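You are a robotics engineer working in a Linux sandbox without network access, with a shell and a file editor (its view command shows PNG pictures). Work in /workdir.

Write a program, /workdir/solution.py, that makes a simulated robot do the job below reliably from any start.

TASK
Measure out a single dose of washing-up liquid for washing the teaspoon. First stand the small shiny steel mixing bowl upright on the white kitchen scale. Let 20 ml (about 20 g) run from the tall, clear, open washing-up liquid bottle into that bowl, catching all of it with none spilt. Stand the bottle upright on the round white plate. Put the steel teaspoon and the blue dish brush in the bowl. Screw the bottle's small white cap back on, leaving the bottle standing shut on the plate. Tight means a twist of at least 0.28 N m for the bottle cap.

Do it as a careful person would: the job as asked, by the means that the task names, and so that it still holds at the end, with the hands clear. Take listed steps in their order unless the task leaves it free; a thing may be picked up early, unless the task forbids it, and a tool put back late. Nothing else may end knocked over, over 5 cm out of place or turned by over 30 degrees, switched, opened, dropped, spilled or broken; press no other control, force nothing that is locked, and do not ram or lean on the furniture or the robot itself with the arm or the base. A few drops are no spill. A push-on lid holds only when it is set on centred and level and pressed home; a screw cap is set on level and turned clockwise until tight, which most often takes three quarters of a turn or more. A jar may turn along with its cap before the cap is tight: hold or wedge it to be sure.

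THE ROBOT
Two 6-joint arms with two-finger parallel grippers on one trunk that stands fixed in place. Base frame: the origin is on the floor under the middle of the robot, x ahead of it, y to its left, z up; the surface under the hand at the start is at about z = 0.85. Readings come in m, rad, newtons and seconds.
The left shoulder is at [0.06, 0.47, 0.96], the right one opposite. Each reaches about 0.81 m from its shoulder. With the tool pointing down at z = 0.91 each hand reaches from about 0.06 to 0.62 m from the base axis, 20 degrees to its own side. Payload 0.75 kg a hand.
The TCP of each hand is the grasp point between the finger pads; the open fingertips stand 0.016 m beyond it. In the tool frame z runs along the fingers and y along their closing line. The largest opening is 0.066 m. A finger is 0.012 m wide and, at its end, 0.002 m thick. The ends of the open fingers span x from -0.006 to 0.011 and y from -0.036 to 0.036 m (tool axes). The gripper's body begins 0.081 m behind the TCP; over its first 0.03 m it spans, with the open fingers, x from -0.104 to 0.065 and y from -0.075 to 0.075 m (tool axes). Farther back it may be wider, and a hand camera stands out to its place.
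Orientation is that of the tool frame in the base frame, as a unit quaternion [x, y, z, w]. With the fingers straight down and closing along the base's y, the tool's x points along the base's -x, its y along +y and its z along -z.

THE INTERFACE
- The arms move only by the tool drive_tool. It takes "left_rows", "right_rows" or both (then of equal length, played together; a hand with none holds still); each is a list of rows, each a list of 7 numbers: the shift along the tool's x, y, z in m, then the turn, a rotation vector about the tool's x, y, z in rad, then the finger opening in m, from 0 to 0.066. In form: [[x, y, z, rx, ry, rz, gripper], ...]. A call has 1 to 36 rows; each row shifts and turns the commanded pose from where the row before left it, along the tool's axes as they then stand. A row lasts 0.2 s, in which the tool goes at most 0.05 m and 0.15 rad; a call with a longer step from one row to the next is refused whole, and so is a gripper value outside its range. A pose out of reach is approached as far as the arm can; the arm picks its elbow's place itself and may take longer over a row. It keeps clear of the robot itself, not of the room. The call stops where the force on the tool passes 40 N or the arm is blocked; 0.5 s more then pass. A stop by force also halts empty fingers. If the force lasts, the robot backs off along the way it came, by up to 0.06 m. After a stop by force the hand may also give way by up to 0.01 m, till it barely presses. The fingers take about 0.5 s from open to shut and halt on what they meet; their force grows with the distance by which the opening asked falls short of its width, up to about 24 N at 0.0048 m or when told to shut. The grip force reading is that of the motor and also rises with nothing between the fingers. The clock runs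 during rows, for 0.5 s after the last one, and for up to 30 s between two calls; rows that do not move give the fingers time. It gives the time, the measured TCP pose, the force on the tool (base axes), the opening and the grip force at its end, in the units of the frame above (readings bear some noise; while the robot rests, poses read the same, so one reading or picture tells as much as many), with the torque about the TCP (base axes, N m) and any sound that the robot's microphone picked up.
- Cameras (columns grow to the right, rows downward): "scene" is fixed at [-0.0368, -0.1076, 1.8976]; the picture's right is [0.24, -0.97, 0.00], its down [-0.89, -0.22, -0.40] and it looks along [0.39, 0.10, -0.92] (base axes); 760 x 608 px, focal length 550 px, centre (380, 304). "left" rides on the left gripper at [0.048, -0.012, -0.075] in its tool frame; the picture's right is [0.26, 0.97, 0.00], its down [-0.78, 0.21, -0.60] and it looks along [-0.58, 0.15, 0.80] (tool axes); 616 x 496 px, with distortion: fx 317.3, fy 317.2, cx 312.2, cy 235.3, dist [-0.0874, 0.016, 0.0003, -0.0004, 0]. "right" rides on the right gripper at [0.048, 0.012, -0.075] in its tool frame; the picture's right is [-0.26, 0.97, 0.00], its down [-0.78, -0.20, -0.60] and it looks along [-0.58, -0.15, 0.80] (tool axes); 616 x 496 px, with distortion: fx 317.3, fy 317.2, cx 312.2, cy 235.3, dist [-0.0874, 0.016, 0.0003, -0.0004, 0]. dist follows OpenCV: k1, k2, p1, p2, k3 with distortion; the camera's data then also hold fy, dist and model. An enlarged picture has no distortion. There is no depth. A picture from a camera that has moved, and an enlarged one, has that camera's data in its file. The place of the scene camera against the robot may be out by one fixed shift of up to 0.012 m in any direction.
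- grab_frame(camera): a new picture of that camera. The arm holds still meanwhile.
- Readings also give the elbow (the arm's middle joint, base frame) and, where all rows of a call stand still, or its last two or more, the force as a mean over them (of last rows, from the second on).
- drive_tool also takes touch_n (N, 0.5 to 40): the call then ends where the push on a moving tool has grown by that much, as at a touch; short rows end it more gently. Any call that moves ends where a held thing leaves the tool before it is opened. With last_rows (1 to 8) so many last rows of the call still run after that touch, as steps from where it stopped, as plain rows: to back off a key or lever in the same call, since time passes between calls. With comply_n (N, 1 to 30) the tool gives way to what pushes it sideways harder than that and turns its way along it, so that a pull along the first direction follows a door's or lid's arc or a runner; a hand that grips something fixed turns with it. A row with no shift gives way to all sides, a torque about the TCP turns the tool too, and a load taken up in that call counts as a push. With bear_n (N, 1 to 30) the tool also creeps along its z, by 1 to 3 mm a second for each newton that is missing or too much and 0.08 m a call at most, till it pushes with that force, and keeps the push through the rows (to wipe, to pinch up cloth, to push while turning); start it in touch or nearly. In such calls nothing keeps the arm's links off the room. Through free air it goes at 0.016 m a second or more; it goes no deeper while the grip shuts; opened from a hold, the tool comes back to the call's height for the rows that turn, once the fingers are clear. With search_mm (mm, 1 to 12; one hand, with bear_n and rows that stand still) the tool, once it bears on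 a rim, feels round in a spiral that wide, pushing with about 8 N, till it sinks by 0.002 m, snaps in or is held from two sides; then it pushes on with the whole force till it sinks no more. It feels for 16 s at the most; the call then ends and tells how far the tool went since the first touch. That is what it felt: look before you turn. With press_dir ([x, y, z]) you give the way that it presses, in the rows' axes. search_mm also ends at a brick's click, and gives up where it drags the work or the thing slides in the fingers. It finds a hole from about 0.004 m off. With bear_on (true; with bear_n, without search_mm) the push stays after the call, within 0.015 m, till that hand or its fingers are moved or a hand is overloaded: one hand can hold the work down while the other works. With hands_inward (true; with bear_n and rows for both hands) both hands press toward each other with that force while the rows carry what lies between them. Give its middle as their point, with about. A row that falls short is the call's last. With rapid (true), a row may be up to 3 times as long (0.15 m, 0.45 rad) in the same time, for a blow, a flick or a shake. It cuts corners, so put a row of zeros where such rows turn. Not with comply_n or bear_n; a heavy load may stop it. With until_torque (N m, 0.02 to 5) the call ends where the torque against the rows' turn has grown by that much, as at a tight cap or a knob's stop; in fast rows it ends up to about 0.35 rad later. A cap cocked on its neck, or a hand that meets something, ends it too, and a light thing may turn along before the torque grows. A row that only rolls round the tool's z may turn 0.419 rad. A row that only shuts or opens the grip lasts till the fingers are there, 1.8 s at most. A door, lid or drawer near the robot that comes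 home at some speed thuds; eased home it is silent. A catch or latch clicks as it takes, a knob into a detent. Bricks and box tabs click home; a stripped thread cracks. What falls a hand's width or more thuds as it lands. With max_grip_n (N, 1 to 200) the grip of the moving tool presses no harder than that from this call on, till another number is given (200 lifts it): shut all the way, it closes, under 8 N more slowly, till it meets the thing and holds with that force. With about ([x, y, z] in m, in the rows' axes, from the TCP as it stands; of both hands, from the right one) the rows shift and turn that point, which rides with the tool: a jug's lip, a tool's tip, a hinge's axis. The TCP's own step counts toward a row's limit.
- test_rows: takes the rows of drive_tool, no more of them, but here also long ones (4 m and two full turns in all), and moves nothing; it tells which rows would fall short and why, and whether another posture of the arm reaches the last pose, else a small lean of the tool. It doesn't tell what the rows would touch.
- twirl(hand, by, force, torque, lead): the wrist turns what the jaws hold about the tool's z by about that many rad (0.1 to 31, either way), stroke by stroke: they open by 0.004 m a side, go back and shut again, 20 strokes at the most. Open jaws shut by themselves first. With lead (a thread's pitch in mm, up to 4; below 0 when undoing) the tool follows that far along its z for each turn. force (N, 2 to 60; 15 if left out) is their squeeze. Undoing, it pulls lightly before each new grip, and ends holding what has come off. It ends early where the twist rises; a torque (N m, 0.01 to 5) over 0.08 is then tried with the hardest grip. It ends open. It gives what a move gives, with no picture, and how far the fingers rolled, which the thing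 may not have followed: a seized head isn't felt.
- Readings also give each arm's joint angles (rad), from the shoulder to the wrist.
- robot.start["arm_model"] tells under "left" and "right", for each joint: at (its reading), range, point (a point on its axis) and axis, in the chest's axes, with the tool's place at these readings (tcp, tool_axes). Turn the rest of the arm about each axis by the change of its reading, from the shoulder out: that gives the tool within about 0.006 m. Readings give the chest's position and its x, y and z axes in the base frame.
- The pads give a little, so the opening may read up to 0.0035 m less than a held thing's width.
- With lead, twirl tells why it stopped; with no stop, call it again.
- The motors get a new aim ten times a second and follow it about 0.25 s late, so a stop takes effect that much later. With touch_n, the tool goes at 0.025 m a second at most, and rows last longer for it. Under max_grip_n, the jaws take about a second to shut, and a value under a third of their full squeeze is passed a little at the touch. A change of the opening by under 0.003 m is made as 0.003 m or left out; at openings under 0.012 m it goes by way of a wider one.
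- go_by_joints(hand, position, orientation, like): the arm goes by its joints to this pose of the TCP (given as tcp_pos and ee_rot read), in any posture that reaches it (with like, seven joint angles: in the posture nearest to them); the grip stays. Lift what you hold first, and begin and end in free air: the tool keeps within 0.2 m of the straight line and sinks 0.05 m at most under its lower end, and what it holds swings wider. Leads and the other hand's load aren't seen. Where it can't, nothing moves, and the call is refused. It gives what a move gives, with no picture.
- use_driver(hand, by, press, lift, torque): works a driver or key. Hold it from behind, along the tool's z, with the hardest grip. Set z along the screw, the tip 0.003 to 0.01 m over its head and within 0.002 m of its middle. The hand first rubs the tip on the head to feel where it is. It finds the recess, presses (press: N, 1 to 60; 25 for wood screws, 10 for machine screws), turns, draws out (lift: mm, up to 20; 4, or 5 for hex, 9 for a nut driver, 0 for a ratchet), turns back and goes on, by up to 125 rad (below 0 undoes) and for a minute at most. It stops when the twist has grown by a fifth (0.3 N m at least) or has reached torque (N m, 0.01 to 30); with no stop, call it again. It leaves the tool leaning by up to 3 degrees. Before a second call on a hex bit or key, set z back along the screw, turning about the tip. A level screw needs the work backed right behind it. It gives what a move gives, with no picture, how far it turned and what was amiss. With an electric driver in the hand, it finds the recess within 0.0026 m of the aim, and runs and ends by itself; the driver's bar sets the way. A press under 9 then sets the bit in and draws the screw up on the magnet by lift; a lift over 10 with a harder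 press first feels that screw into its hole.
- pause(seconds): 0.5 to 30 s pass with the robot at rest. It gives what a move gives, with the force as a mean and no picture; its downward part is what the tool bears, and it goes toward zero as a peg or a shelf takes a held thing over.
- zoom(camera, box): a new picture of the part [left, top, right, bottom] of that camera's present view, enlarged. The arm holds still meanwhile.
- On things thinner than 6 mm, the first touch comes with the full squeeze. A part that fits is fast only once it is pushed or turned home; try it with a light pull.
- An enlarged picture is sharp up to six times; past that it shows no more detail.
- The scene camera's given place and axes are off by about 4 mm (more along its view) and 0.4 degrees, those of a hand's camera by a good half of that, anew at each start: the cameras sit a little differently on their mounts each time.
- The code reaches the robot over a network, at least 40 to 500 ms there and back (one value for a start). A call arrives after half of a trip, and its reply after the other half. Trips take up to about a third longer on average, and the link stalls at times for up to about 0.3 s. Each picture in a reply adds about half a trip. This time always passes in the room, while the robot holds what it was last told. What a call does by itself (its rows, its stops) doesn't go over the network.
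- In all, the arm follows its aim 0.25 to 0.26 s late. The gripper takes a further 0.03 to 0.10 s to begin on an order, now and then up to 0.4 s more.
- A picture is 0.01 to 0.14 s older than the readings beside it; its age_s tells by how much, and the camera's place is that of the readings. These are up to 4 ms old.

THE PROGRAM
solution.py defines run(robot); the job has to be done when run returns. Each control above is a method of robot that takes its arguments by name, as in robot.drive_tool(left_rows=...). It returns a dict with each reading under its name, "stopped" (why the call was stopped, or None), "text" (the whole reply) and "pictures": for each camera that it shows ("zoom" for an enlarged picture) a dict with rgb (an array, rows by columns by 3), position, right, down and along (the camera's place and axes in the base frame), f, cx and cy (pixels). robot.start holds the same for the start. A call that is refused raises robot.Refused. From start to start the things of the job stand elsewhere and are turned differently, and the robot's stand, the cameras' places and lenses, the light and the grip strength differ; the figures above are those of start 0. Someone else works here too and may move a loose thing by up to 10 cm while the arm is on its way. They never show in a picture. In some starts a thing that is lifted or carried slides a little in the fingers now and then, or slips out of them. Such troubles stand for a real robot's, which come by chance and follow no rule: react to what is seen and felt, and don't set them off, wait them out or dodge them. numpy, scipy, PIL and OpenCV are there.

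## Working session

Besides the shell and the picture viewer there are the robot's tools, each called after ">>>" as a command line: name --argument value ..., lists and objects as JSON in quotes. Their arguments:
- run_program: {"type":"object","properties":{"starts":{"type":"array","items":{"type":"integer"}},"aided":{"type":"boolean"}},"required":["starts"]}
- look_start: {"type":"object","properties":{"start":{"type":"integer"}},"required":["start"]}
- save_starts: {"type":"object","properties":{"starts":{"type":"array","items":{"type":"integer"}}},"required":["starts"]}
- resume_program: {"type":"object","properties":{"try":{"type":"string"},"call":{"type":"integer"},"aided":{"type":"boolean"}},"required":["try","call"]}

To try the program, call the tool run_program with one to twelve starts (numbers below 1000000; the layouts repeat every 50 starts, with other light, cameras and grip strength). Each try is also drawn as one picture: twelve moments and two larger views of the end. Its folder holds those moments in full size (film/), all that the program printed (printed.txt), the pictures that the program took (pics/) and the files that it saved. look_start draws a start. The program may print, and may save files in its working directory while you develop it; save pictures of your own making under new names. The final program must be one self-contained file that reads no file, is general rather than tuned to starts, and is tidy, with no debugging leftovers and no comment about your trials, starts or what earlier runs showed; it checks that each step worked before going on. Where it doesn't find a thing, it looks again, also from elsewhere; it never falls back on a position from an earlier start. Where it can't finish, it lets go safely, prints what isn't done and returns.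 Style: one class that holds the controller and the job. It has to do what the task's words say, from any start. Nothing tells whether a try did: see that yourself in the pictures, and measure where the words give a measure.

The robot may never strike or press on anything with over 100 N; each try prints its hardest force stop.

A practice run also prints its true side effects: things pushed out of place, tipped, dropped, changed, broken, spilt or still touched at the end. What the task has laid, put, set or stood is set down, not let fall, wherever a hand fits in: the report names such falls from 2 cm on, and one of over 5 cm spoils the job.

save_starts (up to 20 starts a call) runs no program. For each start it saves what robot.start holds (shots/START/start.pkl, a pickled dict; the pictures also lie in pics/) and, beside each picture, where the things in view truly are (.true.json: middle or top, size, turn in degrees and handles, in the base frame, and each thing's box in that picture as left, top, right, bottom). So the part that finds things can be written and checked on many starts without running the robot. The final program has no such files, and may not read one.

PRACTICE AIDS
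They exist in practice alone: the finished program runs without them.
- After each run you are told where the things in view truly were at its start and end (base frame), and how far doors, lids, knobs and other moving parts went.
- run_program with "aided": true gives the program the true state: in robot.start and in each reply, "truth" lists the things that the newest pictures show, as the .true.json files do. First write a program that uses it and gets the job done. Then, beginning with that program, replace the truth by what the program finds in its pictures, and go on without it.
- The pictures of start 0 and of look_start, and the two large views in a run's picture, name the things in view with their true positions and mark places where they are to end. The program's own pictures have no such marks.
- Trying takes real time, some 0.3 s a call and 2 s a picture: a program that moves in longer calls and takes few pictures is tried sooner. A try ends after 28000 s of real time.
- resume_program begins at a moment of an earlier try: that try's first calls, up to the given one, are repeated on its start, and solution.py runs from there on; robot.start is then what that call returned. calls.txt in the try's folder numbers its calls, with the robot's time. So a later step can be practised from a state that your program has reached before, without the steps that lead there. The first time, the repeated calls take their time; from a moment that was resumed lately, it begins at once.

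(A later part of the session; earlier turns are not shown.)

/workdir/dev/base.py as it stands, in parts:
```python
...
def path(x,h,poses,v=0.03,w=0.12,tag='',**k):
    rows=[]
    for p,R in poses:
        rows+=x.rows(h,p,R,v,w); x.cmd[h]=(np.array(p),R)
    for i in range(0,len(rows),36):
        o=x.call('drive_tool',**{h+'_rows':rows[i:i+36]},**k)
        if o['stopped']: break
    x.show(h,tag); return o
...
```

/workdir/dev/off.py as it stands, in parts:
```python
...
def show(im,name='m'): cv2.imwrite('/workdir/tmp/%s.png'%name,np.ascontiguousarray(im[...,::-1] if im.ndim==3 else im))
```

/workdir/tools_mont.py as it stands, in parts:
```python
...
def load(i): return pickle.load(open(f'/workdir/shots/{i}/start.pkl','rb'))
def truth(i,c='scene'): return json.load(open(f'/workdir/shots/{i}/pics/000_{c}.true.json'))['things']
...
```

```bash
cd /workdir; f() { sed 's/\[ /[/g; s/  */ /g; s/^\[\([0-9]*\) [^]]*\]/\1/' | cut -c1-${1:-200}; }; for k in 50 9 10; do echo "=== $k"; grep -E "DOSE" runs/018_start$k/log.txt | awk '{printf "%s/%s ", $6,$8}'; echo; grep -E "TWIST" runs/018_start$k/log.txt | awk '{printf "%s/%s ", $5,$7}'; echo; grep -E "   cap |search_mm|held cap" runs/018_start$k/log.txt | f 420 | tail -12; grep "fingers 0" runs/018_start$k/log.txt | awk '{printf "%s %s %s; ", $6,$(NF-1),$NF}'; echo; done; for k in 58 18 25 28; do echo "=== $k"; grep -E "DOSE" runs/018_start$k/log.txt | awk '{printf "%s/%s ", $6,$8}'; echo;  grep -E "   cap |search_mm|held cap" runs/018_start$k/log.txt | f 420 | tail -12; grep "fingers 0" runs/018_start$k/log.txt | awk '{printf "%s %s %s; ", $6,$(NF-1),$NF}'; echo; done
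```

```text
=== 50
81.50/0 83.01/0 84.51/0 86.02/0 87.52/0 89.03/0 90.53/0 92.04/0 93.54/0 95.05/0 95.94/1 95.74/5 95.53/5 95.17/4 95.02/2 95.06/1 95.10/1 95.14/1 
0.000/-0.100 -0.020/-0.110 0.050/-0.090 0.015/-0.140 0.020/0.000 0.000/-0.150 -0.050/-0.070 0.040/-0.060 -0.100/-0.030 -0.080/-0.010 -0.010/-0.050 -0.090/0.010 -0.010/-0.030 -0.080/0.020 -0.040/0.010 -0.060/0.020 -0.050/0.050 -0.060/-0.010 -0.090/0.020 -0.110/0.050 -0.110/0.020 -0.110/-0.040 -0.120/0.070 -0.140/0.020 -0.030/0.060 -0.070/-0.020 -0.080/0.000 -0.100/0.020 
331 held cap [-0.0162 -0.0037 0.0183] [0.0003 -0.0021 0.0189]
342 call drive_tool {'bear_n': 8, 'search_mm': 6} stopped: stopped in row 1 (right hand): it sank and bears again, or is held from two sides; the commanded pose is now the measured one | right joints allow a turn about the tool's z of: [5.76, -0.175] ; the right tool went since the first touch: [0.0054, 0.0044, -0.0152] ; stopped in row 1 (right hand): it sank and bears again, or is held from two sides; the commanded
l 0.0103 33; l 0.0454 0; r 0.0293 33; r 0.0660 0; r 0.0144 33; r 0.0660 0; r 0.0408 33; r 0.0660 0; l 0.0050 33; l 0.0178 0; l 0.0192 32; l 0.0353 0; l 0.0420 33; r 0.0295 33; r 0.0658 0; l 0.0658 0; 
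=== 9
81.50/0 83.01/0 84.51/0 86.02/0 87.52/0 89.03/0 90.53/0 92.04/0 93.54/0 95.05/0 96.55/0 98.06/0 98.95/1 98.74/5 98.04/7 97.78/3 97.97/1 98.01/1 98.66/0 98.35/2 
0.000/0.050 -0.010/0.020 0.010/0.040 -0.010/0.010 0.000/-0.020 -0.040/0.030 0.000/-0.010 0.030/-0.030 0.040/0.000 0.020/-0.040 -0.020/0.000 -0.080/-0.030 -0.060/0.000 -0.070/0.030 0.040/0.070 0.010/0.040 -0.010/0.040 -0.030/-0.020 0.000/0.010 0.020/-0.060 -0.040/0.040 -0.020/-0.060 -0.030/0.010 -0.010/-0.010 0.010/-0.030 0.020/0.000 0.020/-0.020 0.050/-0.020 
329 held cap [-0.0054 0.003 0.0171] [0.0005 0.0001 0.0193]
345 call drive_tool {'bear_n': 8, 'search_mm': 6} stopped: stopped in row 1 (right hand): it sank and bears again, or is held from two sides; the commanded pose is now the measured one | right joints allow a turn about the tool's z of: [5.76, -0.175] ; the right tool went since the first touch: [-0.0008, 0.0003, -0.0162] ; stopped in row 1 (right hand): it sank and bears again, or is held from two sides; the commande
l 0.0106 33; l 0.0446 0; r 0.0313 33; r 0.0660 0; r 0.0405 33; r 0.0660 0; l 0.0057 33; l 0.0216 0; l 0.0196 34; l 0.0354 0; l 0.0414 33; r 0.0313 33; r 0.0660 0; l 0.0660 0; 
=== 10
81.50/0 83.01/0 84.51/0 86.02/0 87.52/0 89.03/0 90.53/0 92.04/0 93.54/0 95.05/0 96.55/0 98.06/0 98.95/1 98.74/5 98.33/6 98.65/2 98.66/2 98.08/3 97.77/2 
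0.000/-0.020 0.005/-0.040 -0.010/-0.020 0.005/0.000 0.000/-0.030 -0.060/0.010 -0.050/-0.030 -0.055/-0.010 -0.050/-0.040 0.010/-0.040 -0.110/-0.040 0.010/-0.090 -0.090/-0.030 0.000/-0.050 -0.020/-0.010 0.010/-0.030 0.060/-0.020 -0.040/-0.060 0.010/0.000 -0.030/-0.040 -0.040/-0.010 0.170/-0.170 0.230/-0.250 0.330/-0.330 0.380/-0.360 0.400/-0.420 0.470/-0.490 0.480/-0.400 0.560/-0.450 0.450/-0.520 0.500/-0.520 0.220/-0.230 0.400/-0.390 
375 cap [[0.35, -0.269, 1.153], -161.0, 1] bottle [[0.351, -0.267, 1.003], 108.0, 1]
378 cap [[0.35, -0.269, 1.153], -165.0, 1] bottle [[0.351, -0.267, 1.003], 108.0, 1]
381 cap [[0.35, -0.269, 1.153], -169.0, 1] bottle [[0.351, -0.267, 1.003], 108.0, 1]
384 cap [[0.35, -0.269, 1.153], -171.0, 1] bottle [[0.35, -0.267, 1.003], 108.0, 1]
387 cap [[0.349, -0.269, 1.153], -173.0, 1] bottle [[0.35, -0.267, 1.003], 108.0, 1]
390 cap [[0.349, -0.269, 1.153], -175.0, 1] bottle [[0.35, -0.267, 1.003], 108.0, 1]
393 cap [[0.349, -0.269, 1.153], -176.0, 1] bottle [[0.35, -0.267, 1.003], 108.0, 1]
396 cap [[0.349, -0.269, 1.153], -179.0, 1] bottle [[0.35, -0.267, 1.003], 108.0, 1]
399 cap [[0.349, -0.269, 1.153], 178.0, 1] bottle [[0.35, -0.267, 1.003], 108.0, 1]
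402 cap [[0.348, -0.27, 1.153], 178.0, 1] bottle [[0.349, -0.267, 1.003], 108.0, 1]
405 cap [[0.347, -0.271, 1.153], 178.0, 1] bottle [[0.349, -0.268, 1.003], 107.0, 1]
408 cap [[0.347, -0.271, 1.153], 178.0, 1] bottle [[0.348, -0.268, 1.004], 107.0, 1]
l 0.0115 33; l 0.0455 0; r 0.0315 32; r 0.0658 0; r 0.0405 33; r 0.0660 0; l 0.0057 33; l 0.0219 0; l 0.0189 31; l 0.0347 0; l 0.0414 33; r 0.0315 33; r 0.0658 0; l 0.0660 0; 
=== 58
81.50/0 83.01/0 84.51/0 86.02/0 87.52/0 89.03/0 90.53/0 92.04/0 93.54/0 95.05/0 96.55/0 98.06/0 99.56/0 99.35/5 98.75/7 97.83/5 98.63/0 98.67/1 98.71/1 98.75/1 
322 held cap [-0.0063 0.001 0.0222] [0.0002 -0.0002 0.02 ]
330 call drive_tool {'bear_n': 8, 'search_mm': 6} stopped: stopped in row 1 (right hand): it sank and bears again, or is held from two sides; the commanded pose is now the measured one | right joints allow a turn about the tool's z of: [5.76, -0.175] ; the right tool went since the first touch: [0.0018, 0.0026, -0.0094] ; stopped in row 1 (right hand): it sank and bears again, or is held from two sides; the commanded
l 0.0106 24; l 0.0447 0; r 0.0315 24; r 0.0647 0; r 0.0407 24; r 0.0660 0; l 0.0057 24; l 0.0218 0; l 0.0194 24; l 0.0354 0; l 0.0418 24; r 0.0315 24; 
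=== 18
81.50/0 83.01/0 84.51/0 86.02/0 87.52/0 89.03/0 90.53/0 92.04/0 93.54/0 95.05/0 96.55/0 98.06/0 97.26/8 95.93/8 96.12/1 96.92/0 96.96/1 96.66/2 
350 held cap [0.001 -0.0039 0.0223] [-0.0007 0.0002 0.0185]
362 call drive_tool {'bear_n': 8, 'search_mm': 6} stopped: stopped in row 1 (right hand): it sank and bears again, or is held from two sides; the commanded pose is now the measured one | right joints allow a turn about the tool's z of: [5.934, -0.175] ; the right tool went since the first touch: [0.004, -0.0006, -0.012] ; stopped in row 1 (right hand): it sank and bears again, or is held from two sides; the commanded
l 0.0116 23; l 0.0446 0; r 0.0315 23; r 0.0655 0; r 0.0386 23; r 0.0659 0; l 0.0059 23; l 0.0217 0; l 0.0194 23; l 0.0355 0; l 0.0431 23; r 0.0323 23; 
=== 25
81.50/0 83.01/0 84.51/0 86.02/0 87.52/0 89.03/0 90.53/0 92.04/0 93.54/0 95.05/0 96.55/0 98.06/0 98.61/2 97.81/8 96.86/6 97.05/1 97.09/1 97.74/0 97.44/2 
l 0.0119 23; l 0.0448 0; r 0.0313 23; r 0.0659 0; r 0.0405 23; r 0.0659 0; l 0.0057 23; 
=== 28
81.50/0 83.01/0 84.51/0 86.02/0 87.52/0 89.03/0 90.53/0 92.04/0 93.54/0 95.05/0 96.55/0 98.06/0 99.56/0 101.07/0 101.08/4 100.29/8 99.78/4 99.47/2 100.12/0 100.77/0 100.47/2 
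l 0.0116 29; l 0.0455 0; r 0.0314 28; r 0.0660 0; r 0.0201 29; r 0.0657 0; r 0.0125 29; r 0.0653 0; r 0.0389 29; r 0.0660 0; l 0.0056 29; 
```

```bash
cd /workdir; f() { sed 's/\[ /[/g; s/  */ /g; s/^\[\([0-9]*\) [^]]*\]/\1/' | cut -c1-${1:-200}; }; for k in 9 58; do echo == $k; sed -n '/held cap/,/TWIST/p' runs/018_start$k/log.txt | f 170 | tail -n 12 | grep -v "^ "; done; sed -n '344,352p' runs/018_start9/calls.txt | cut -c1-200;  grep -A3 "fingers 0.066 r" runs/018_start9/log.txt | tail -4 | f; ls runs/018_start9 | grep -v "^v"; ./py - <<'E'
from dev.off import *
for k in (9,58,18,50,10):
    d='runs/018_start%d/'%k; f=open(d+'cases.pkl','rb'); L=[]
    while 1:
        try: L.append(pickle.load(f))
        except EOFError: break
    for c in L:
        if c['kind'] in('mouth','heldcap'): print(k,c['kind'],c['file'],c['truth'])
E
```

```text
== 9
335 drive 1 r p [0.3786 -0.2511 1.1731] err [-0.2 0.8 0. ] [0.3 -0.1 0.1] q [0.6 0.19 0.93 0. 2.02 -2.85] F [1.1, 1.3, 2.6] T [0.19, -0.12, 0.12] gap 0.0313 33
336 drive 1 r p [0.3773 -0.2539 1.173 ] err [-1.3 -2.2 -0.1] [-0.6 0.3 -0.2] q [0.6 0.19 0.93 -0.01 2.03 -2.84] F [-15.8, -10.8, -16.2] T [0.28, -0.22, 0.1] gap 0.0313 33
337 drive 1 r p [0.3786 -0.2533 1.174 ] err [0.3 -1.4 0.5] [-0.2 0. -0.1] q [0.6 0.19 0.93 -0. 2.03 -2.85] F [-14.5, -9.8, -14.9] T [-0.11, 0.1, -0.08] gap 0.0313 33
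338 drive 1 r p [0.3789 -0.2514 1.1741] err [0.2 0.4 1.3] [0.4 -0.3 0.1] q [0.6 0.19 0.92 0. 2.02 -2.85] F [-2.8, -1.2, -0.4] T [0.0, -0.14, -0.04] gap 0.0313 33
339 drive 1 r p [0.3793 -0.2521 1.1728] err [0.5 -0.1 -0.7] [0.2 0.1 -0.1] q [0.6 0.19 0.93 0. 2.02 -2.85] F [5.2, 4.8, 8.3] T [0.01, 0.01, -0.05] gap 0.0313 33
340 drive 1 r p [0.3787 -0.2535 1.1716] err [0.5 -1. -1.7] [-0.2 0.2 -0.2] q [0.6 0.19 0.94 -0. 2.02 -2.85] F [16.7, 11.0, 12.4] T [0.05, 0.11, 0.03] gap 0.0313 32
341 drive 1 r p [0.3796 -0.2528 1.1689] err [0.4 0.7 0.4] [0.3 -0.4 0.1] q [0.6 0.18 0.96 -0. 1.99 -2.85] F [18.5, 12.7, 15.1] T [-0.22, 0.3, -0.11] gap 0.0313 33
342 drive 1 r p [0.3799 -0.2526 1.1672] err [0.9 0.9 1.7] [0.3 -0.4 0.2] q [0.6 0.18 0.98 -0. 1.98 -2.85] F [18.3, 12.8, 15.7] T [-0.21, 0.28, -0.07] gap 0.0313 32
343 drive 1 r p [0.379 -0.2533 1.167 ] err [-0. 0.1 4.4] [0.6 -0.9 0.2] q [0.6 0.16 0.99 -0. 1.97 -2.85] F [16.3, 11.0, 17.7] T [-0.21, 0.26, -0.07] gap 0.0313 33
344 drive 1 r p [0.3776 -0.2539 1.167 ] err [-1.3 -0.7 7.3] [0.9 -1.2 0.2] q [0.6 0.15 1.01 0. 1.96 -2.85] F [16.3, 11.4, 20.1] T [-0.14, 0.32, -0.07] gap 0.0313 33
345 call drive_tool {'bear_n': 8, 'search_mm': 6} stopped: stopped in row 1 (right hand): it sank and bears again, or is held from two sides; the commanded pose is now th
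346 TWIST 0.000 left 0.050
== 58
332 drive 4 r p [0.3052 -0.1817 1.1845] err [-0.6 -0.9 1.4] [0.1 -0. -0.2] q [0.87 0.18 0.9 0. 2.05 -2.84] F [-11.8, -14.1, -17.5] T [0.35, -0.26, 0.09] gap 0.0312 24
332 FAILED shut Traceback (most recent call last):
RuntimeError: the cap doesn't go over the neck

344 586.9 s drive_tool
345 590.1 s drive_tool
346 591.7 s drive_tool
347 593.4 s drive_tool
348 595.0 s drive_tool
349 596.5 s drive_tool
350 598.1 s drive_tool
351 599.7 s drive_tool
352 601.3 s drive_tool
374 fingers 0.066 r p [0.3771 -0.2541 1.1511] q [0.59 0.12 1.12 0.01 1.88 2.75] F [-9.3, -6.3, -10.6] T [0.12, -0.34, -0.03] gap 0.0660 0
374 choose cost 0.00 best 0.00 3 q [0.59 0.12 1.12 0.01 1.88 2.75] room 0.019 0.0s
376 drive 4 r p [0.3778 -0.2533 1.1952] err [0.7 0.8 -0.9] [-0.1 0.3 0.1] q [0.59 0.21 0.82 0.01 2.08 2.75] F [-16.1, -11.5, -18.3] T [0.15, -0.28, -0.01] gap 0.0660 0
377 drive 25 r p [0.2025 -0.6302 1.1649] err [2.5 -0.2 4.9] [-0.2 -0.1 0. ] q [-0.84 -0.42 1.63 -0. 1.93 0.01] F [7.3, -7.6, 11.3] T [0.36, 0.14, -0.02] gap 0.0660 0
calls.txt
cases.pkl
film
film.png
log.txt
pics
printed.txt
solution.py
state_back.pkl
state_bowl.pkl
state_brush.pkl
state_dose.pkl
state_near.pkl
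state_shut.pkl
state_spoon.pkl
state_stage.pkl
state_stand.pkl
state_survey.pkl
9 mouth v325_right.pkl {'name': 'washing-up liquid bottle', 'centre': [0.374, -0.257, 1.003], 'size': [0.086, 0.044, 0.293], 'yaw': -60.0, 'tilt': 1, 'foot_top_z': [0.856, 1.15]}
9 heldcap v329_right.pkl {'name': 'bottle cap', 'centre': [0.34, -0.272, 1.193], 'size': [0.033, 0.033, 0.044], 'yaw': 73.0, 'tilt': 1, 'foot_top_z': [1.171, 1.215]}
58 mouth v318_right.pkl {'name': 'washing-up liquid bottle', 'centre': [0.301, -0.185, 1.004], 'size': [0.086, 0.044, 0.293], 'yaw': 107.0, 'tilt': 3, 'foot_top_z': [0.856, 1.152]}
58 heldcap v322_right.pkl {'name': 'bottle cap', 'centre': [0.279, -0.201, 1.187], 'size': [0.033, 0.033, 0.044], 'yaw': 85.0, 'tilt': 1, 'foot_top_z': [1.165, 1.21]}
18 mouth v346_right.pkl {'name': 'washing-up liquid bottle', 'centre': [0.336, -0.259, 1.004], 'size': [0.086, 0.044, 0.293], 'yaw': -69.0, 'tilt': 5, 'foot_top_z': [0.855, 1.153]}
18 heldcap v350_right.pkl {'name': 'bottle cap', 'centre': [0.316, -0.256, 1.186], 'size': [0.033, 0.033, 0.044], 'yaw': 98.0, 'tilt': 1, 'foot_top_z': [1.164, 1.208]}
50 mouth v327_right.pkl {'name': 'washing-up liquid bottle', 'centre': [0.315, -0.257, 1.004], 'size': [0.086, 0.044, 0.293], 'yaw': 107.0, 'tilt': 3, 'foot_top_z': [0.856, 1.151]}
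50 heldcap v331_right.pkl {'name': 'bottle cap', 'centre': [0.28, -0.27, 1.192], 'size': [0.033, 0.033, 0.044], 'yaw': 80.0, 'tilt': 1, 'foot_top_z': [1.17, 1.214]}
10 mouth v332_right.pkl {'name': 'washing-up liquid bottle', 'centre': [0.351, -0.266, 1.003], 'size': [0.086, 0.044, 0.293], 'yaw': 108.0, 'tilt': 0, 'foot_top_z': [0.856, 1.15]}
10 heldcap v336_right.pkl {'name': 'bottle cap', 'centre': [0.322, -0.28, 1.189], 'size': [0.033, 0.033, 0.044], 'yaw': 89.0, 'tilt': 1, 'foot_top_z': [1.167, 1.212]}
```

```bash
cd /workdir; f() { sed 's/\[ /[/g; s/  */ /g; s/^\[\([0-9]*\) [^]]*\]/\1/' | cut -c1-${1:-200}; }; for k in 63 1 19; do echo == $k; sed -n '/STEP bowl/,/FAILED/p' runs/018_start$k/log.txt | f 330 | tail -n 7; done;  for k in 25 28; do echo == $k; sed -n '/STEP spoon/,/FAILED/p' runs/018_start$k/log.txt | f 330 | tail -n 9; done
```

```text
== 63
82 fingers 0 l p [0.4679 0.3159 0.9395] q [0.36 0.19 1.75 -0. 0.99 -1.57] F [2.1, -1.1, 5.3] T [0.15, 0.28, 0.02] gap 0.0106 24
83 drive 6 l p [0.4648 0.3136 0.9945] err [-3.8 -0.6 -6.3] [0.2 1.2 -0.4] q [0.36 0.14 1.62 0.01 1.18 -1.58] F [0.6, -1.2, -11.1] T [0.03, -0.13, 0.04] gap 0.0106 24
83 choose cost 0.05 best 0.00 36 q [0.36 0.14 1.62 0.01 1.18 -1.58] room 0.026 0.0s
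84 drive 14 l p [0.5376 0.1284 0.9968] err [-0.9 1.8 -2. ] [0.8 0.4 -0.2] q [0.62 0.78 0.58 -0. 1.58 -1.58] F [-26.7, 19.4, -11.2] T [0.02, -0.1, -0.02] gap 0.0106 24
85 call drive_tool {} stopped: stopped in row 3 (left hand): the force on the tool passed its limit at 40 N (the readings are from after the stop); the commanded pose is now the measured one | left joints allow a turn about the tool's z of: [1.396, -4.538] ; stops so far: 1, the hardest at 40 N ; stopped in row 3 (left hand): th
85 drive 3 l p [0.5381 0.1261 0.963 ] err [-0.5 -0.6 -7.8] [0.9 1.3 0.1] q [0.62 0.78 0.7 0. 1.47 -1.57] F [-21.6, 14.8, -8.3] T [-0.05, -0.1, -0.01] gap 0.0106 24
85 FAILED bowl Traceback (most recent call last):
== 1
67 fingers 0 l p [0.4681 0.3171 0.9386] q [0.36 0.19 1.76 -0.01 0.99 -1.56] F [2.9, 1.0, 6.8] T [0.06, 0.38, 0.01] gap 0.0104 33
68 drive 6 l p [0.4677 0.3169 0.998 ] err [-1.2 0.8 -2.4] [0.5 0.6 -0. ] q [0.36 0.14 1.62 -0.01 1.18 -1.57] F [0.3, -0.3, -11.1] T [-0.02, -0.17, 0.02] gap 0.0104 33
68 choose cost 0.05 best 0.00 36 q [0.36 0.14 1.62 -0.01 1.18 -1.57] room 0.026 0.0s
69 drive 14 l p [0.5406 0.1315 0.9988] err [1.2 3. 0.4] [1. -0.2 -0. ] q [0.62 0.78 0.58 -0.02 1.57 -1.58] F [-28.2, 20.7, -12.2] T [0.0, -0.14, 0.04] gap 0.0104 33
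70 call drive_tool {} stopped: stopped in row 3 (left hand): the force on the tool passed its limit at 40 N (the readings are from after the stop); the commanded pose is now the measured one | left joints allow a turn about the tool's z of: [1.396, -4.538] ; stops so far: 1, the hardest at 40 N ; stopped in row 3 (left hand): th
70 drive 3 l p [0.5392 0.1294 0.9818] err [-0.2 1. 11.4] [1.2 0.5 0.1] q [0.62 0.77 0.65 -0.02 1.52 -1.58] F [-28.2, 20.8, -11.0] T [-0.18, -0.02, 0.04] gap 0.0104 33
70 FAILED bowl Traceback (most recent call last):
== 19
71 drive 22 l p [0.4076 0.326 1.0001] err [0.3 2.6 1.4] [0.4 -0.3 0.8] q [0.4 -0.06 1.86 -0.01 1.13 -1.56] F [1.3, -0.5, 6.2] T [0.12, 0.35, 0.08] gap 0.0502 0
74 drive 6 l p [0.4192 0.3179 0.9416] err [0.4 -0.6 1.6] [0.1 -0.1 -0.2] q [0.4 0.05 1.94 -0. 0.95 -1.57] F [1.7, -0.7, 6.2] T [0.16, 0.38, -0.04] gap 0.0502 0
75 fingers 0 l p [0.419 0.318 0.9395] q [0.4 0.05 1.94 0. 0.94 -1.58] F [-3.1, -0.3, 2.2] T [0.03, -0.14, -0.01] gap 0.0109 33
76 drive 6 l p [0.419 0.3187 0.9993] err [-0.2 0.8 -2.3] [0.2 0. 0.2] q [0.4 -0.01 1.8 -0.01 1.14 -1.56] F [1.0, 0.6, -10.6] T [-0.15, -0.13, -0.06] gap 0.0109 33
76 choose cost 0.00 best 0.00 36 q [0.4 -0.01 1.8 -0.01 1.14 -1.56] room 0.026 0.0s
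77 drive 15 l p [0.4766 0.1085 0.9976] err [-0.6 0.7 -2. ] [0.4 0.3 0.2] q [0.74 0.58 0.94 -0.08 1.43 -1.23] F [-16.1, 17.5, -9.5] T [-0.26, -0.02, -0.08] gap 0.0026 34
77 FAILED bowl Traceback (most recent call last):
== 25
274 drive 1 l p [0.335 -0.1238 0.8689] err [-1. 0.3 0.7] [-0.1 -0.4 0.1] q [1.23 0.92 0.84 -0.37 0.97 0.76] F [5.1, -20.9, 12.1] T [0.47, 0.42, 0.15] gap 0.0292 0
275 drive 1 l p [0.3349 -0.124 0.8689] err [-0.9 0. 3.4] [-0. -0.5 0. ] q [1.23 0.92 0.84 -0.37 0.97 0.76] F [4.5, -17.7, 13.7] T [0.46, 0.45, 0.12] gap 0.0289 0
276 fingers 0 l p [0.3324 -0.1264 0.8689] q [1.23 0.92 0.84 -0.37 0.96 0.77] F [0.9, -6.8, 8.8] T [0.38, 0.24, 0.25] gap 0.0057 23
277 drive 6 l p [0.3356 -0.1205 0.9225] err [0.7 3.5 -6.4] [1.3 -0.9 -0.2] q [1.23 0.88 0.73 -0.36 1.13 0.7 ] F [-0.2, 4.1, -9.9] T [-0.36, -0.21, -0.14] gap 0.0057 23
277 choose cost 3.16 best 2.89 3719 q [0.77 0.74 0.62 -0.08 1.32 2.29] room 0.014 0.3s
278 drive 18 l p [0.5172 0.0452 1.0202] err [-5.2 2.2 -3.5] [1.6 -0. -0.2] q [0.78 0.73 0.66 -0.1 1.31 2.29] F [26.8, -28.0, 7.9] T [0.24, 0.12, 0.05] gap 0.0057 23
281 call drive_tool {} stopped: stopped in row 11 (left hand): the force on the tool passed its limit at 40 N (the readings are from after the stop); the commanded pose is now the measured one | left joints allow a turn about the tool's z of: [5.236, -0.698] ; stops so far: 1, the hardest at 40 N ; stopped in row 11 (left hand):
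281 drive 11 l p [0.5453 0.0217 0.9424] err [0.3 -1.6 -1.3] [-0.1 -0.2 -0.1] q [0.77 0.9 0.61 -0.08 1.17 2.3 ] F [1.9, -1.8, -0.2] T [-0.01, -0.03, -0.04] gap 0.0057 23
281 FAILED spoon Traceback (most recent call last):
== 28
284 drive 1 l p [0.3552 0.0635 0.8673] err [1.1 0.8 1.4] [-0. -0.5 0.2] q [0.95 0.61 1.32 -0.01 1.21 -0.24] F [3.2, -3.9, 9.0] T [0.33, 0.42, 0.07] gap 0.0300 0
285 drive 1 l p [0.3554 0.0634 0.8672] err [1.2 0.5 4.3] [-0.1 -0.6 0.2] q [0.95 0.61 1.32 -0.01 1.21 -0.24] F [3.8, -4.4, 14.3] T [0.5, 0.57, -0.02] gap 0.0300 0
286 drive 1 l p [0.3554 0.0634 0.8672] err [1.2 0.4 7.2] [-0.2 -0.7 0. ] q [0.95 0.6 1.33 -0.01 1.2 -0.24] F [0.0, 0.5, 13.9] T [0.23, 0.38, -0.18] gap 0.0304 0
287 fingers 0 l p [0.3479 0.0592 0.8673] q [0.96 0.6 1.33 0. 1.2 -0.23] F [-5.9, 3.3, 13.5] T [0.55, 0.53, 0.0] gap 0.0056 29
288 drive 6 l p [0.3529 0.0629 0.9253] err [-2.5 -0.5 -1.9] [0.5 0.3 -0.2] q [0.95 0.55 1.22 -0.01 1.37 -0.24] F [-0.2, -1.3, -8.6] T [-0.33, -0.17, 0.02] gap 0.0056 29
288 choose cost 1.93 best 1.75 10736 q [0.47 0.72 0.72 0.02 1.59 -0.63] room 0.017 0.4s
289 call drive_tool {} stopped: stopped in row 4 (left hand): the held thing left the tool; the commanded pose is now the measured one | left joints allow a turn about the tool's z of: [2.618, -3.316] ; stopped in row 4 (left hand): the held thing left the tool; the commanded pose is now the measured one
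289 drive 15 l p [0.4118 0.0733 0.9584] err [-146. -136.6 -29.4] [2.4 1.2 -6.2] q [0.85 0.59 1.03 -0.02 1.45 -0.36] F [-8.9, 8.6, -2.9] T [-0.35, -0.2, 0.03] gap 0.0000 22
289 FAILED spoon Traceback (most recent call last):
```

```bash
cd /workdir; cat > dev/cases.py <<'E'
from dev.off import *
def cases(pat='runs/01[7-9]*'):
    out=[]
    for d in sorted(glob.glob('/workdir/'+pat)):
        if not os.path.exists(d+'/cases.pkl'): continue
        f=open(d+'/cases.pkl','rb')
        while 1:
            try: c=pickle.load(f); c['dir']=d; c['run']=os.path.basename(d); c['cam']=c['file'][5:-4]; out.append(c)
            except EOFError: break
    return out
_J={}
def setup(c):
    """a job in the state of a case, and the case's view"""
    D=P(c['dir']+'/'+c['file']); 
    if 'j' not in _J: _J['j']=job(0)
    s=_J['j']; s.errors=D['errors']; s.found=D['found']; s.reading=dict(s.reading,**D['reading']); s.held=c.get('held',{}); s.D=D
    return s,D['view']
E
./py - <<'E'
from dev.cases import *
import collections
C=cases(); print(collections.Counter((c['kind'],c['name'],c['cam']) for c in C))
for i in range(0,40,4):
    p=load(i)['pictures']['scene']; print(i,np.array(p['position']),np.array(p['along']),np.array(p['right']),p['f'],p['rgb'].shape)
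for t in truth(0): print(t['name'],t.get('size'),t.get('foot_top_z'))
E
du -sh runs; df -h /workdir | tail -1
```

```text
Counter({('locate', 'plate', 'scene'): 88, ('search', 'plate', 'scene'): 78, ('search', 'bottle', 'scene'): 66, ('locate', 'bottle', 'scene'): 66, ('locate', 'bowl', 'scene'): 65, ('search', 'bowl', 'scene'): 55, ('locate', 'bowl', 'left'): 31, ('locate', 'cap', 'right'): 29, ('search', 'scale', 'scene'): 28, ('locate', 'scale', 'scene'): 28, ('search', 'cap', 'scene'): 25, ('locate', 'cap', 'scene'): 25, ('search', 'spoon', 'scene'): 24, ('locate', 'spoon', 'scene'): 24, ('search', 'brush', 'scene'): 22, ('locate', 'brush', 'scene'): 22, ('locate', 'bottle', 'right'): 14, ('locate', 'plate', 'right'): 10, ('locate', 'spoon', 'left'): 10, ('locate', 'brush', 'left'): 8, ('locate', 'bottle', 'left'): 7, ('mouth', 'bottle', 'right'): 7, ('mouthzoom', 'bottle', 'right'): 7, ('heldcap', 'cap', 'right'): 7})
0 [-0.0368 -0.1076  1.8976] [ 0.3894  0.0951 -0.9162] [ 0.2373 -0.9714  0.    ] 550.2 (608, 760, 3)
4 [ 0.3195 -0.0697  2.0156] [ 0.0144  0.1359 -0.9906] [ 0.9944 -0.1056  0.    ] 527.5 (608, 760, 3)
8 [ 0.3493 -0.2811  1.9685] [-0.0342  0.3366 -0.941 ] [0.9949 0.1012 0.    ] 658.7 (608, 760, 3)
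12 [ 0.2133 -0.2906  1.9151] [ 0.1598  0.34   -0.9268] [ 0.9051 -0.4253  0.    ] 646.0 (608, 760, 3)
16 [ 0.5237 -0.2878  1.9507] [-0.1293  0.1994 -0.9714] [0.8392 0.5439 0.    ] 576.2 (608, 760, 3)
20 [ 0.407  -0.0129  2.3182] [-0.042   0.0519 -0.9978] [0.7771 0.6294 0.    ] 835.2 (608, 760, 3)
24 [0.133  0.1651 1.9304] [ 0.2769 -0.132  -0.9518] [-0.4302 -0.9028  0.    ] 675.0 (608, 760, 3)
28 [0.5714 0.0106 1.9572] [-0.2316 -0.008  -0.9728] [-0.0345  0.9994  0.    ] 549.9 (608, 760, 3)
32 [ 0.4781 -0.0453  2.3096] [-0.0992  0.0784 -0.992 ] [0.6198 0.7848 0.    ] 835.2 (608, 760, 3)
36 [ 0.0123 -0.0198  1.9053] [ 0.3743  0.0172 -0.9271] [ 0.0458 -0.999   0.    ] 525.7 (608, 760, 3)
steel mixing bowl [0.208, 0.205, 0.1] [0.85, 0.95]
kitchen scale pan [0.146, 0.14] None
washing-up liquid bottle [0.086, 0.044, 0.293] [0.85, 1.143]
side plate [0.2, 0.197, 0.02] [0.85, 0.87]
teaspoon [0.14, 0.029, 0.014] [0.85, 0.864]
dish brush [0.25, 0.05, 0.039] [0.85, 0.889]
wire brush [0.265, 0.03, 0.04] [0.85, 0.89]
faceted glass [0.084, 0.082, 0.09] [0.85, 0.94]
faceted glass [0.084, 0.082, 0.09] [0.85, 0.94]
3.7G	runs
/dev/vda        252G  5.2G   76G   7% /
```

```bash
cd /workdir; cat >> dev/cases.py <<'E'
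def sheet(ims,cols,size,labels=None,name='m'):
    ims=[cv2.resize(i,size,interpolation=cv2.INTER_AREA) for i in ims]
    for k,i in enumerate(ims):
        if labels: cv2.putText(i,str(labels[k]),(3,12),0,0.42,(255,255,0),1)
    while len(ims)%cols: ims.append(0*ims[0])
    show(np.vstack([np.hstack(ims[k:k+cols]) for k in range(0,len(ims),cols)]),name)
E
./py - <<'E'
from dev.cases import *
C=cases(); ims=[];lab=[]
runs=['017_start0','017_start13','017_start4','017_start8','018_start10','018_start18','018_start25','018_start28']
for n in ['bottle','bowl','plate','cap','spoon']:
    for r in runs[:6]:
        c=[c for c in C if c['run']==r and c['kind']=='locate' and c['name']==n and c['cam']=='scene' and c['true'][2]<0.851][-1]
        ims.append(setup(c)[1]['rgb']); lab.append(r[9:])
sheet(ims,6,(280,224),lab)
E
```

```text
(no output)
```

```bash
cd /workdir && ls && ls src dev && wc -l src/*
```

```text
__pycache__
dev
mk.sh
mo.py
pics
py
runs
shots
solution.py
src
start0
tmp
tools_mont.py
dev:
base.py
cal.py
cases.py
e1.py
e2.py
e3.py
e4.py
e5.py
e6.py
hooks.py
mock.py
off.py
reg.py
why.py
x1.py
x2.py
x3.py
x4.py
x5.py
x6.py
x7.py

src:
a_head.py
b_motion.py
c_camera.py
d_finding.py
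e_handling.py
f_job.py
  106 src/a_head.py
  368 src/b_motion.py
  257 src/c_camera.py
   65 src/d_finding.py
   58 src/e_handling.py
  396 src/f_job.py
 1250 total
```

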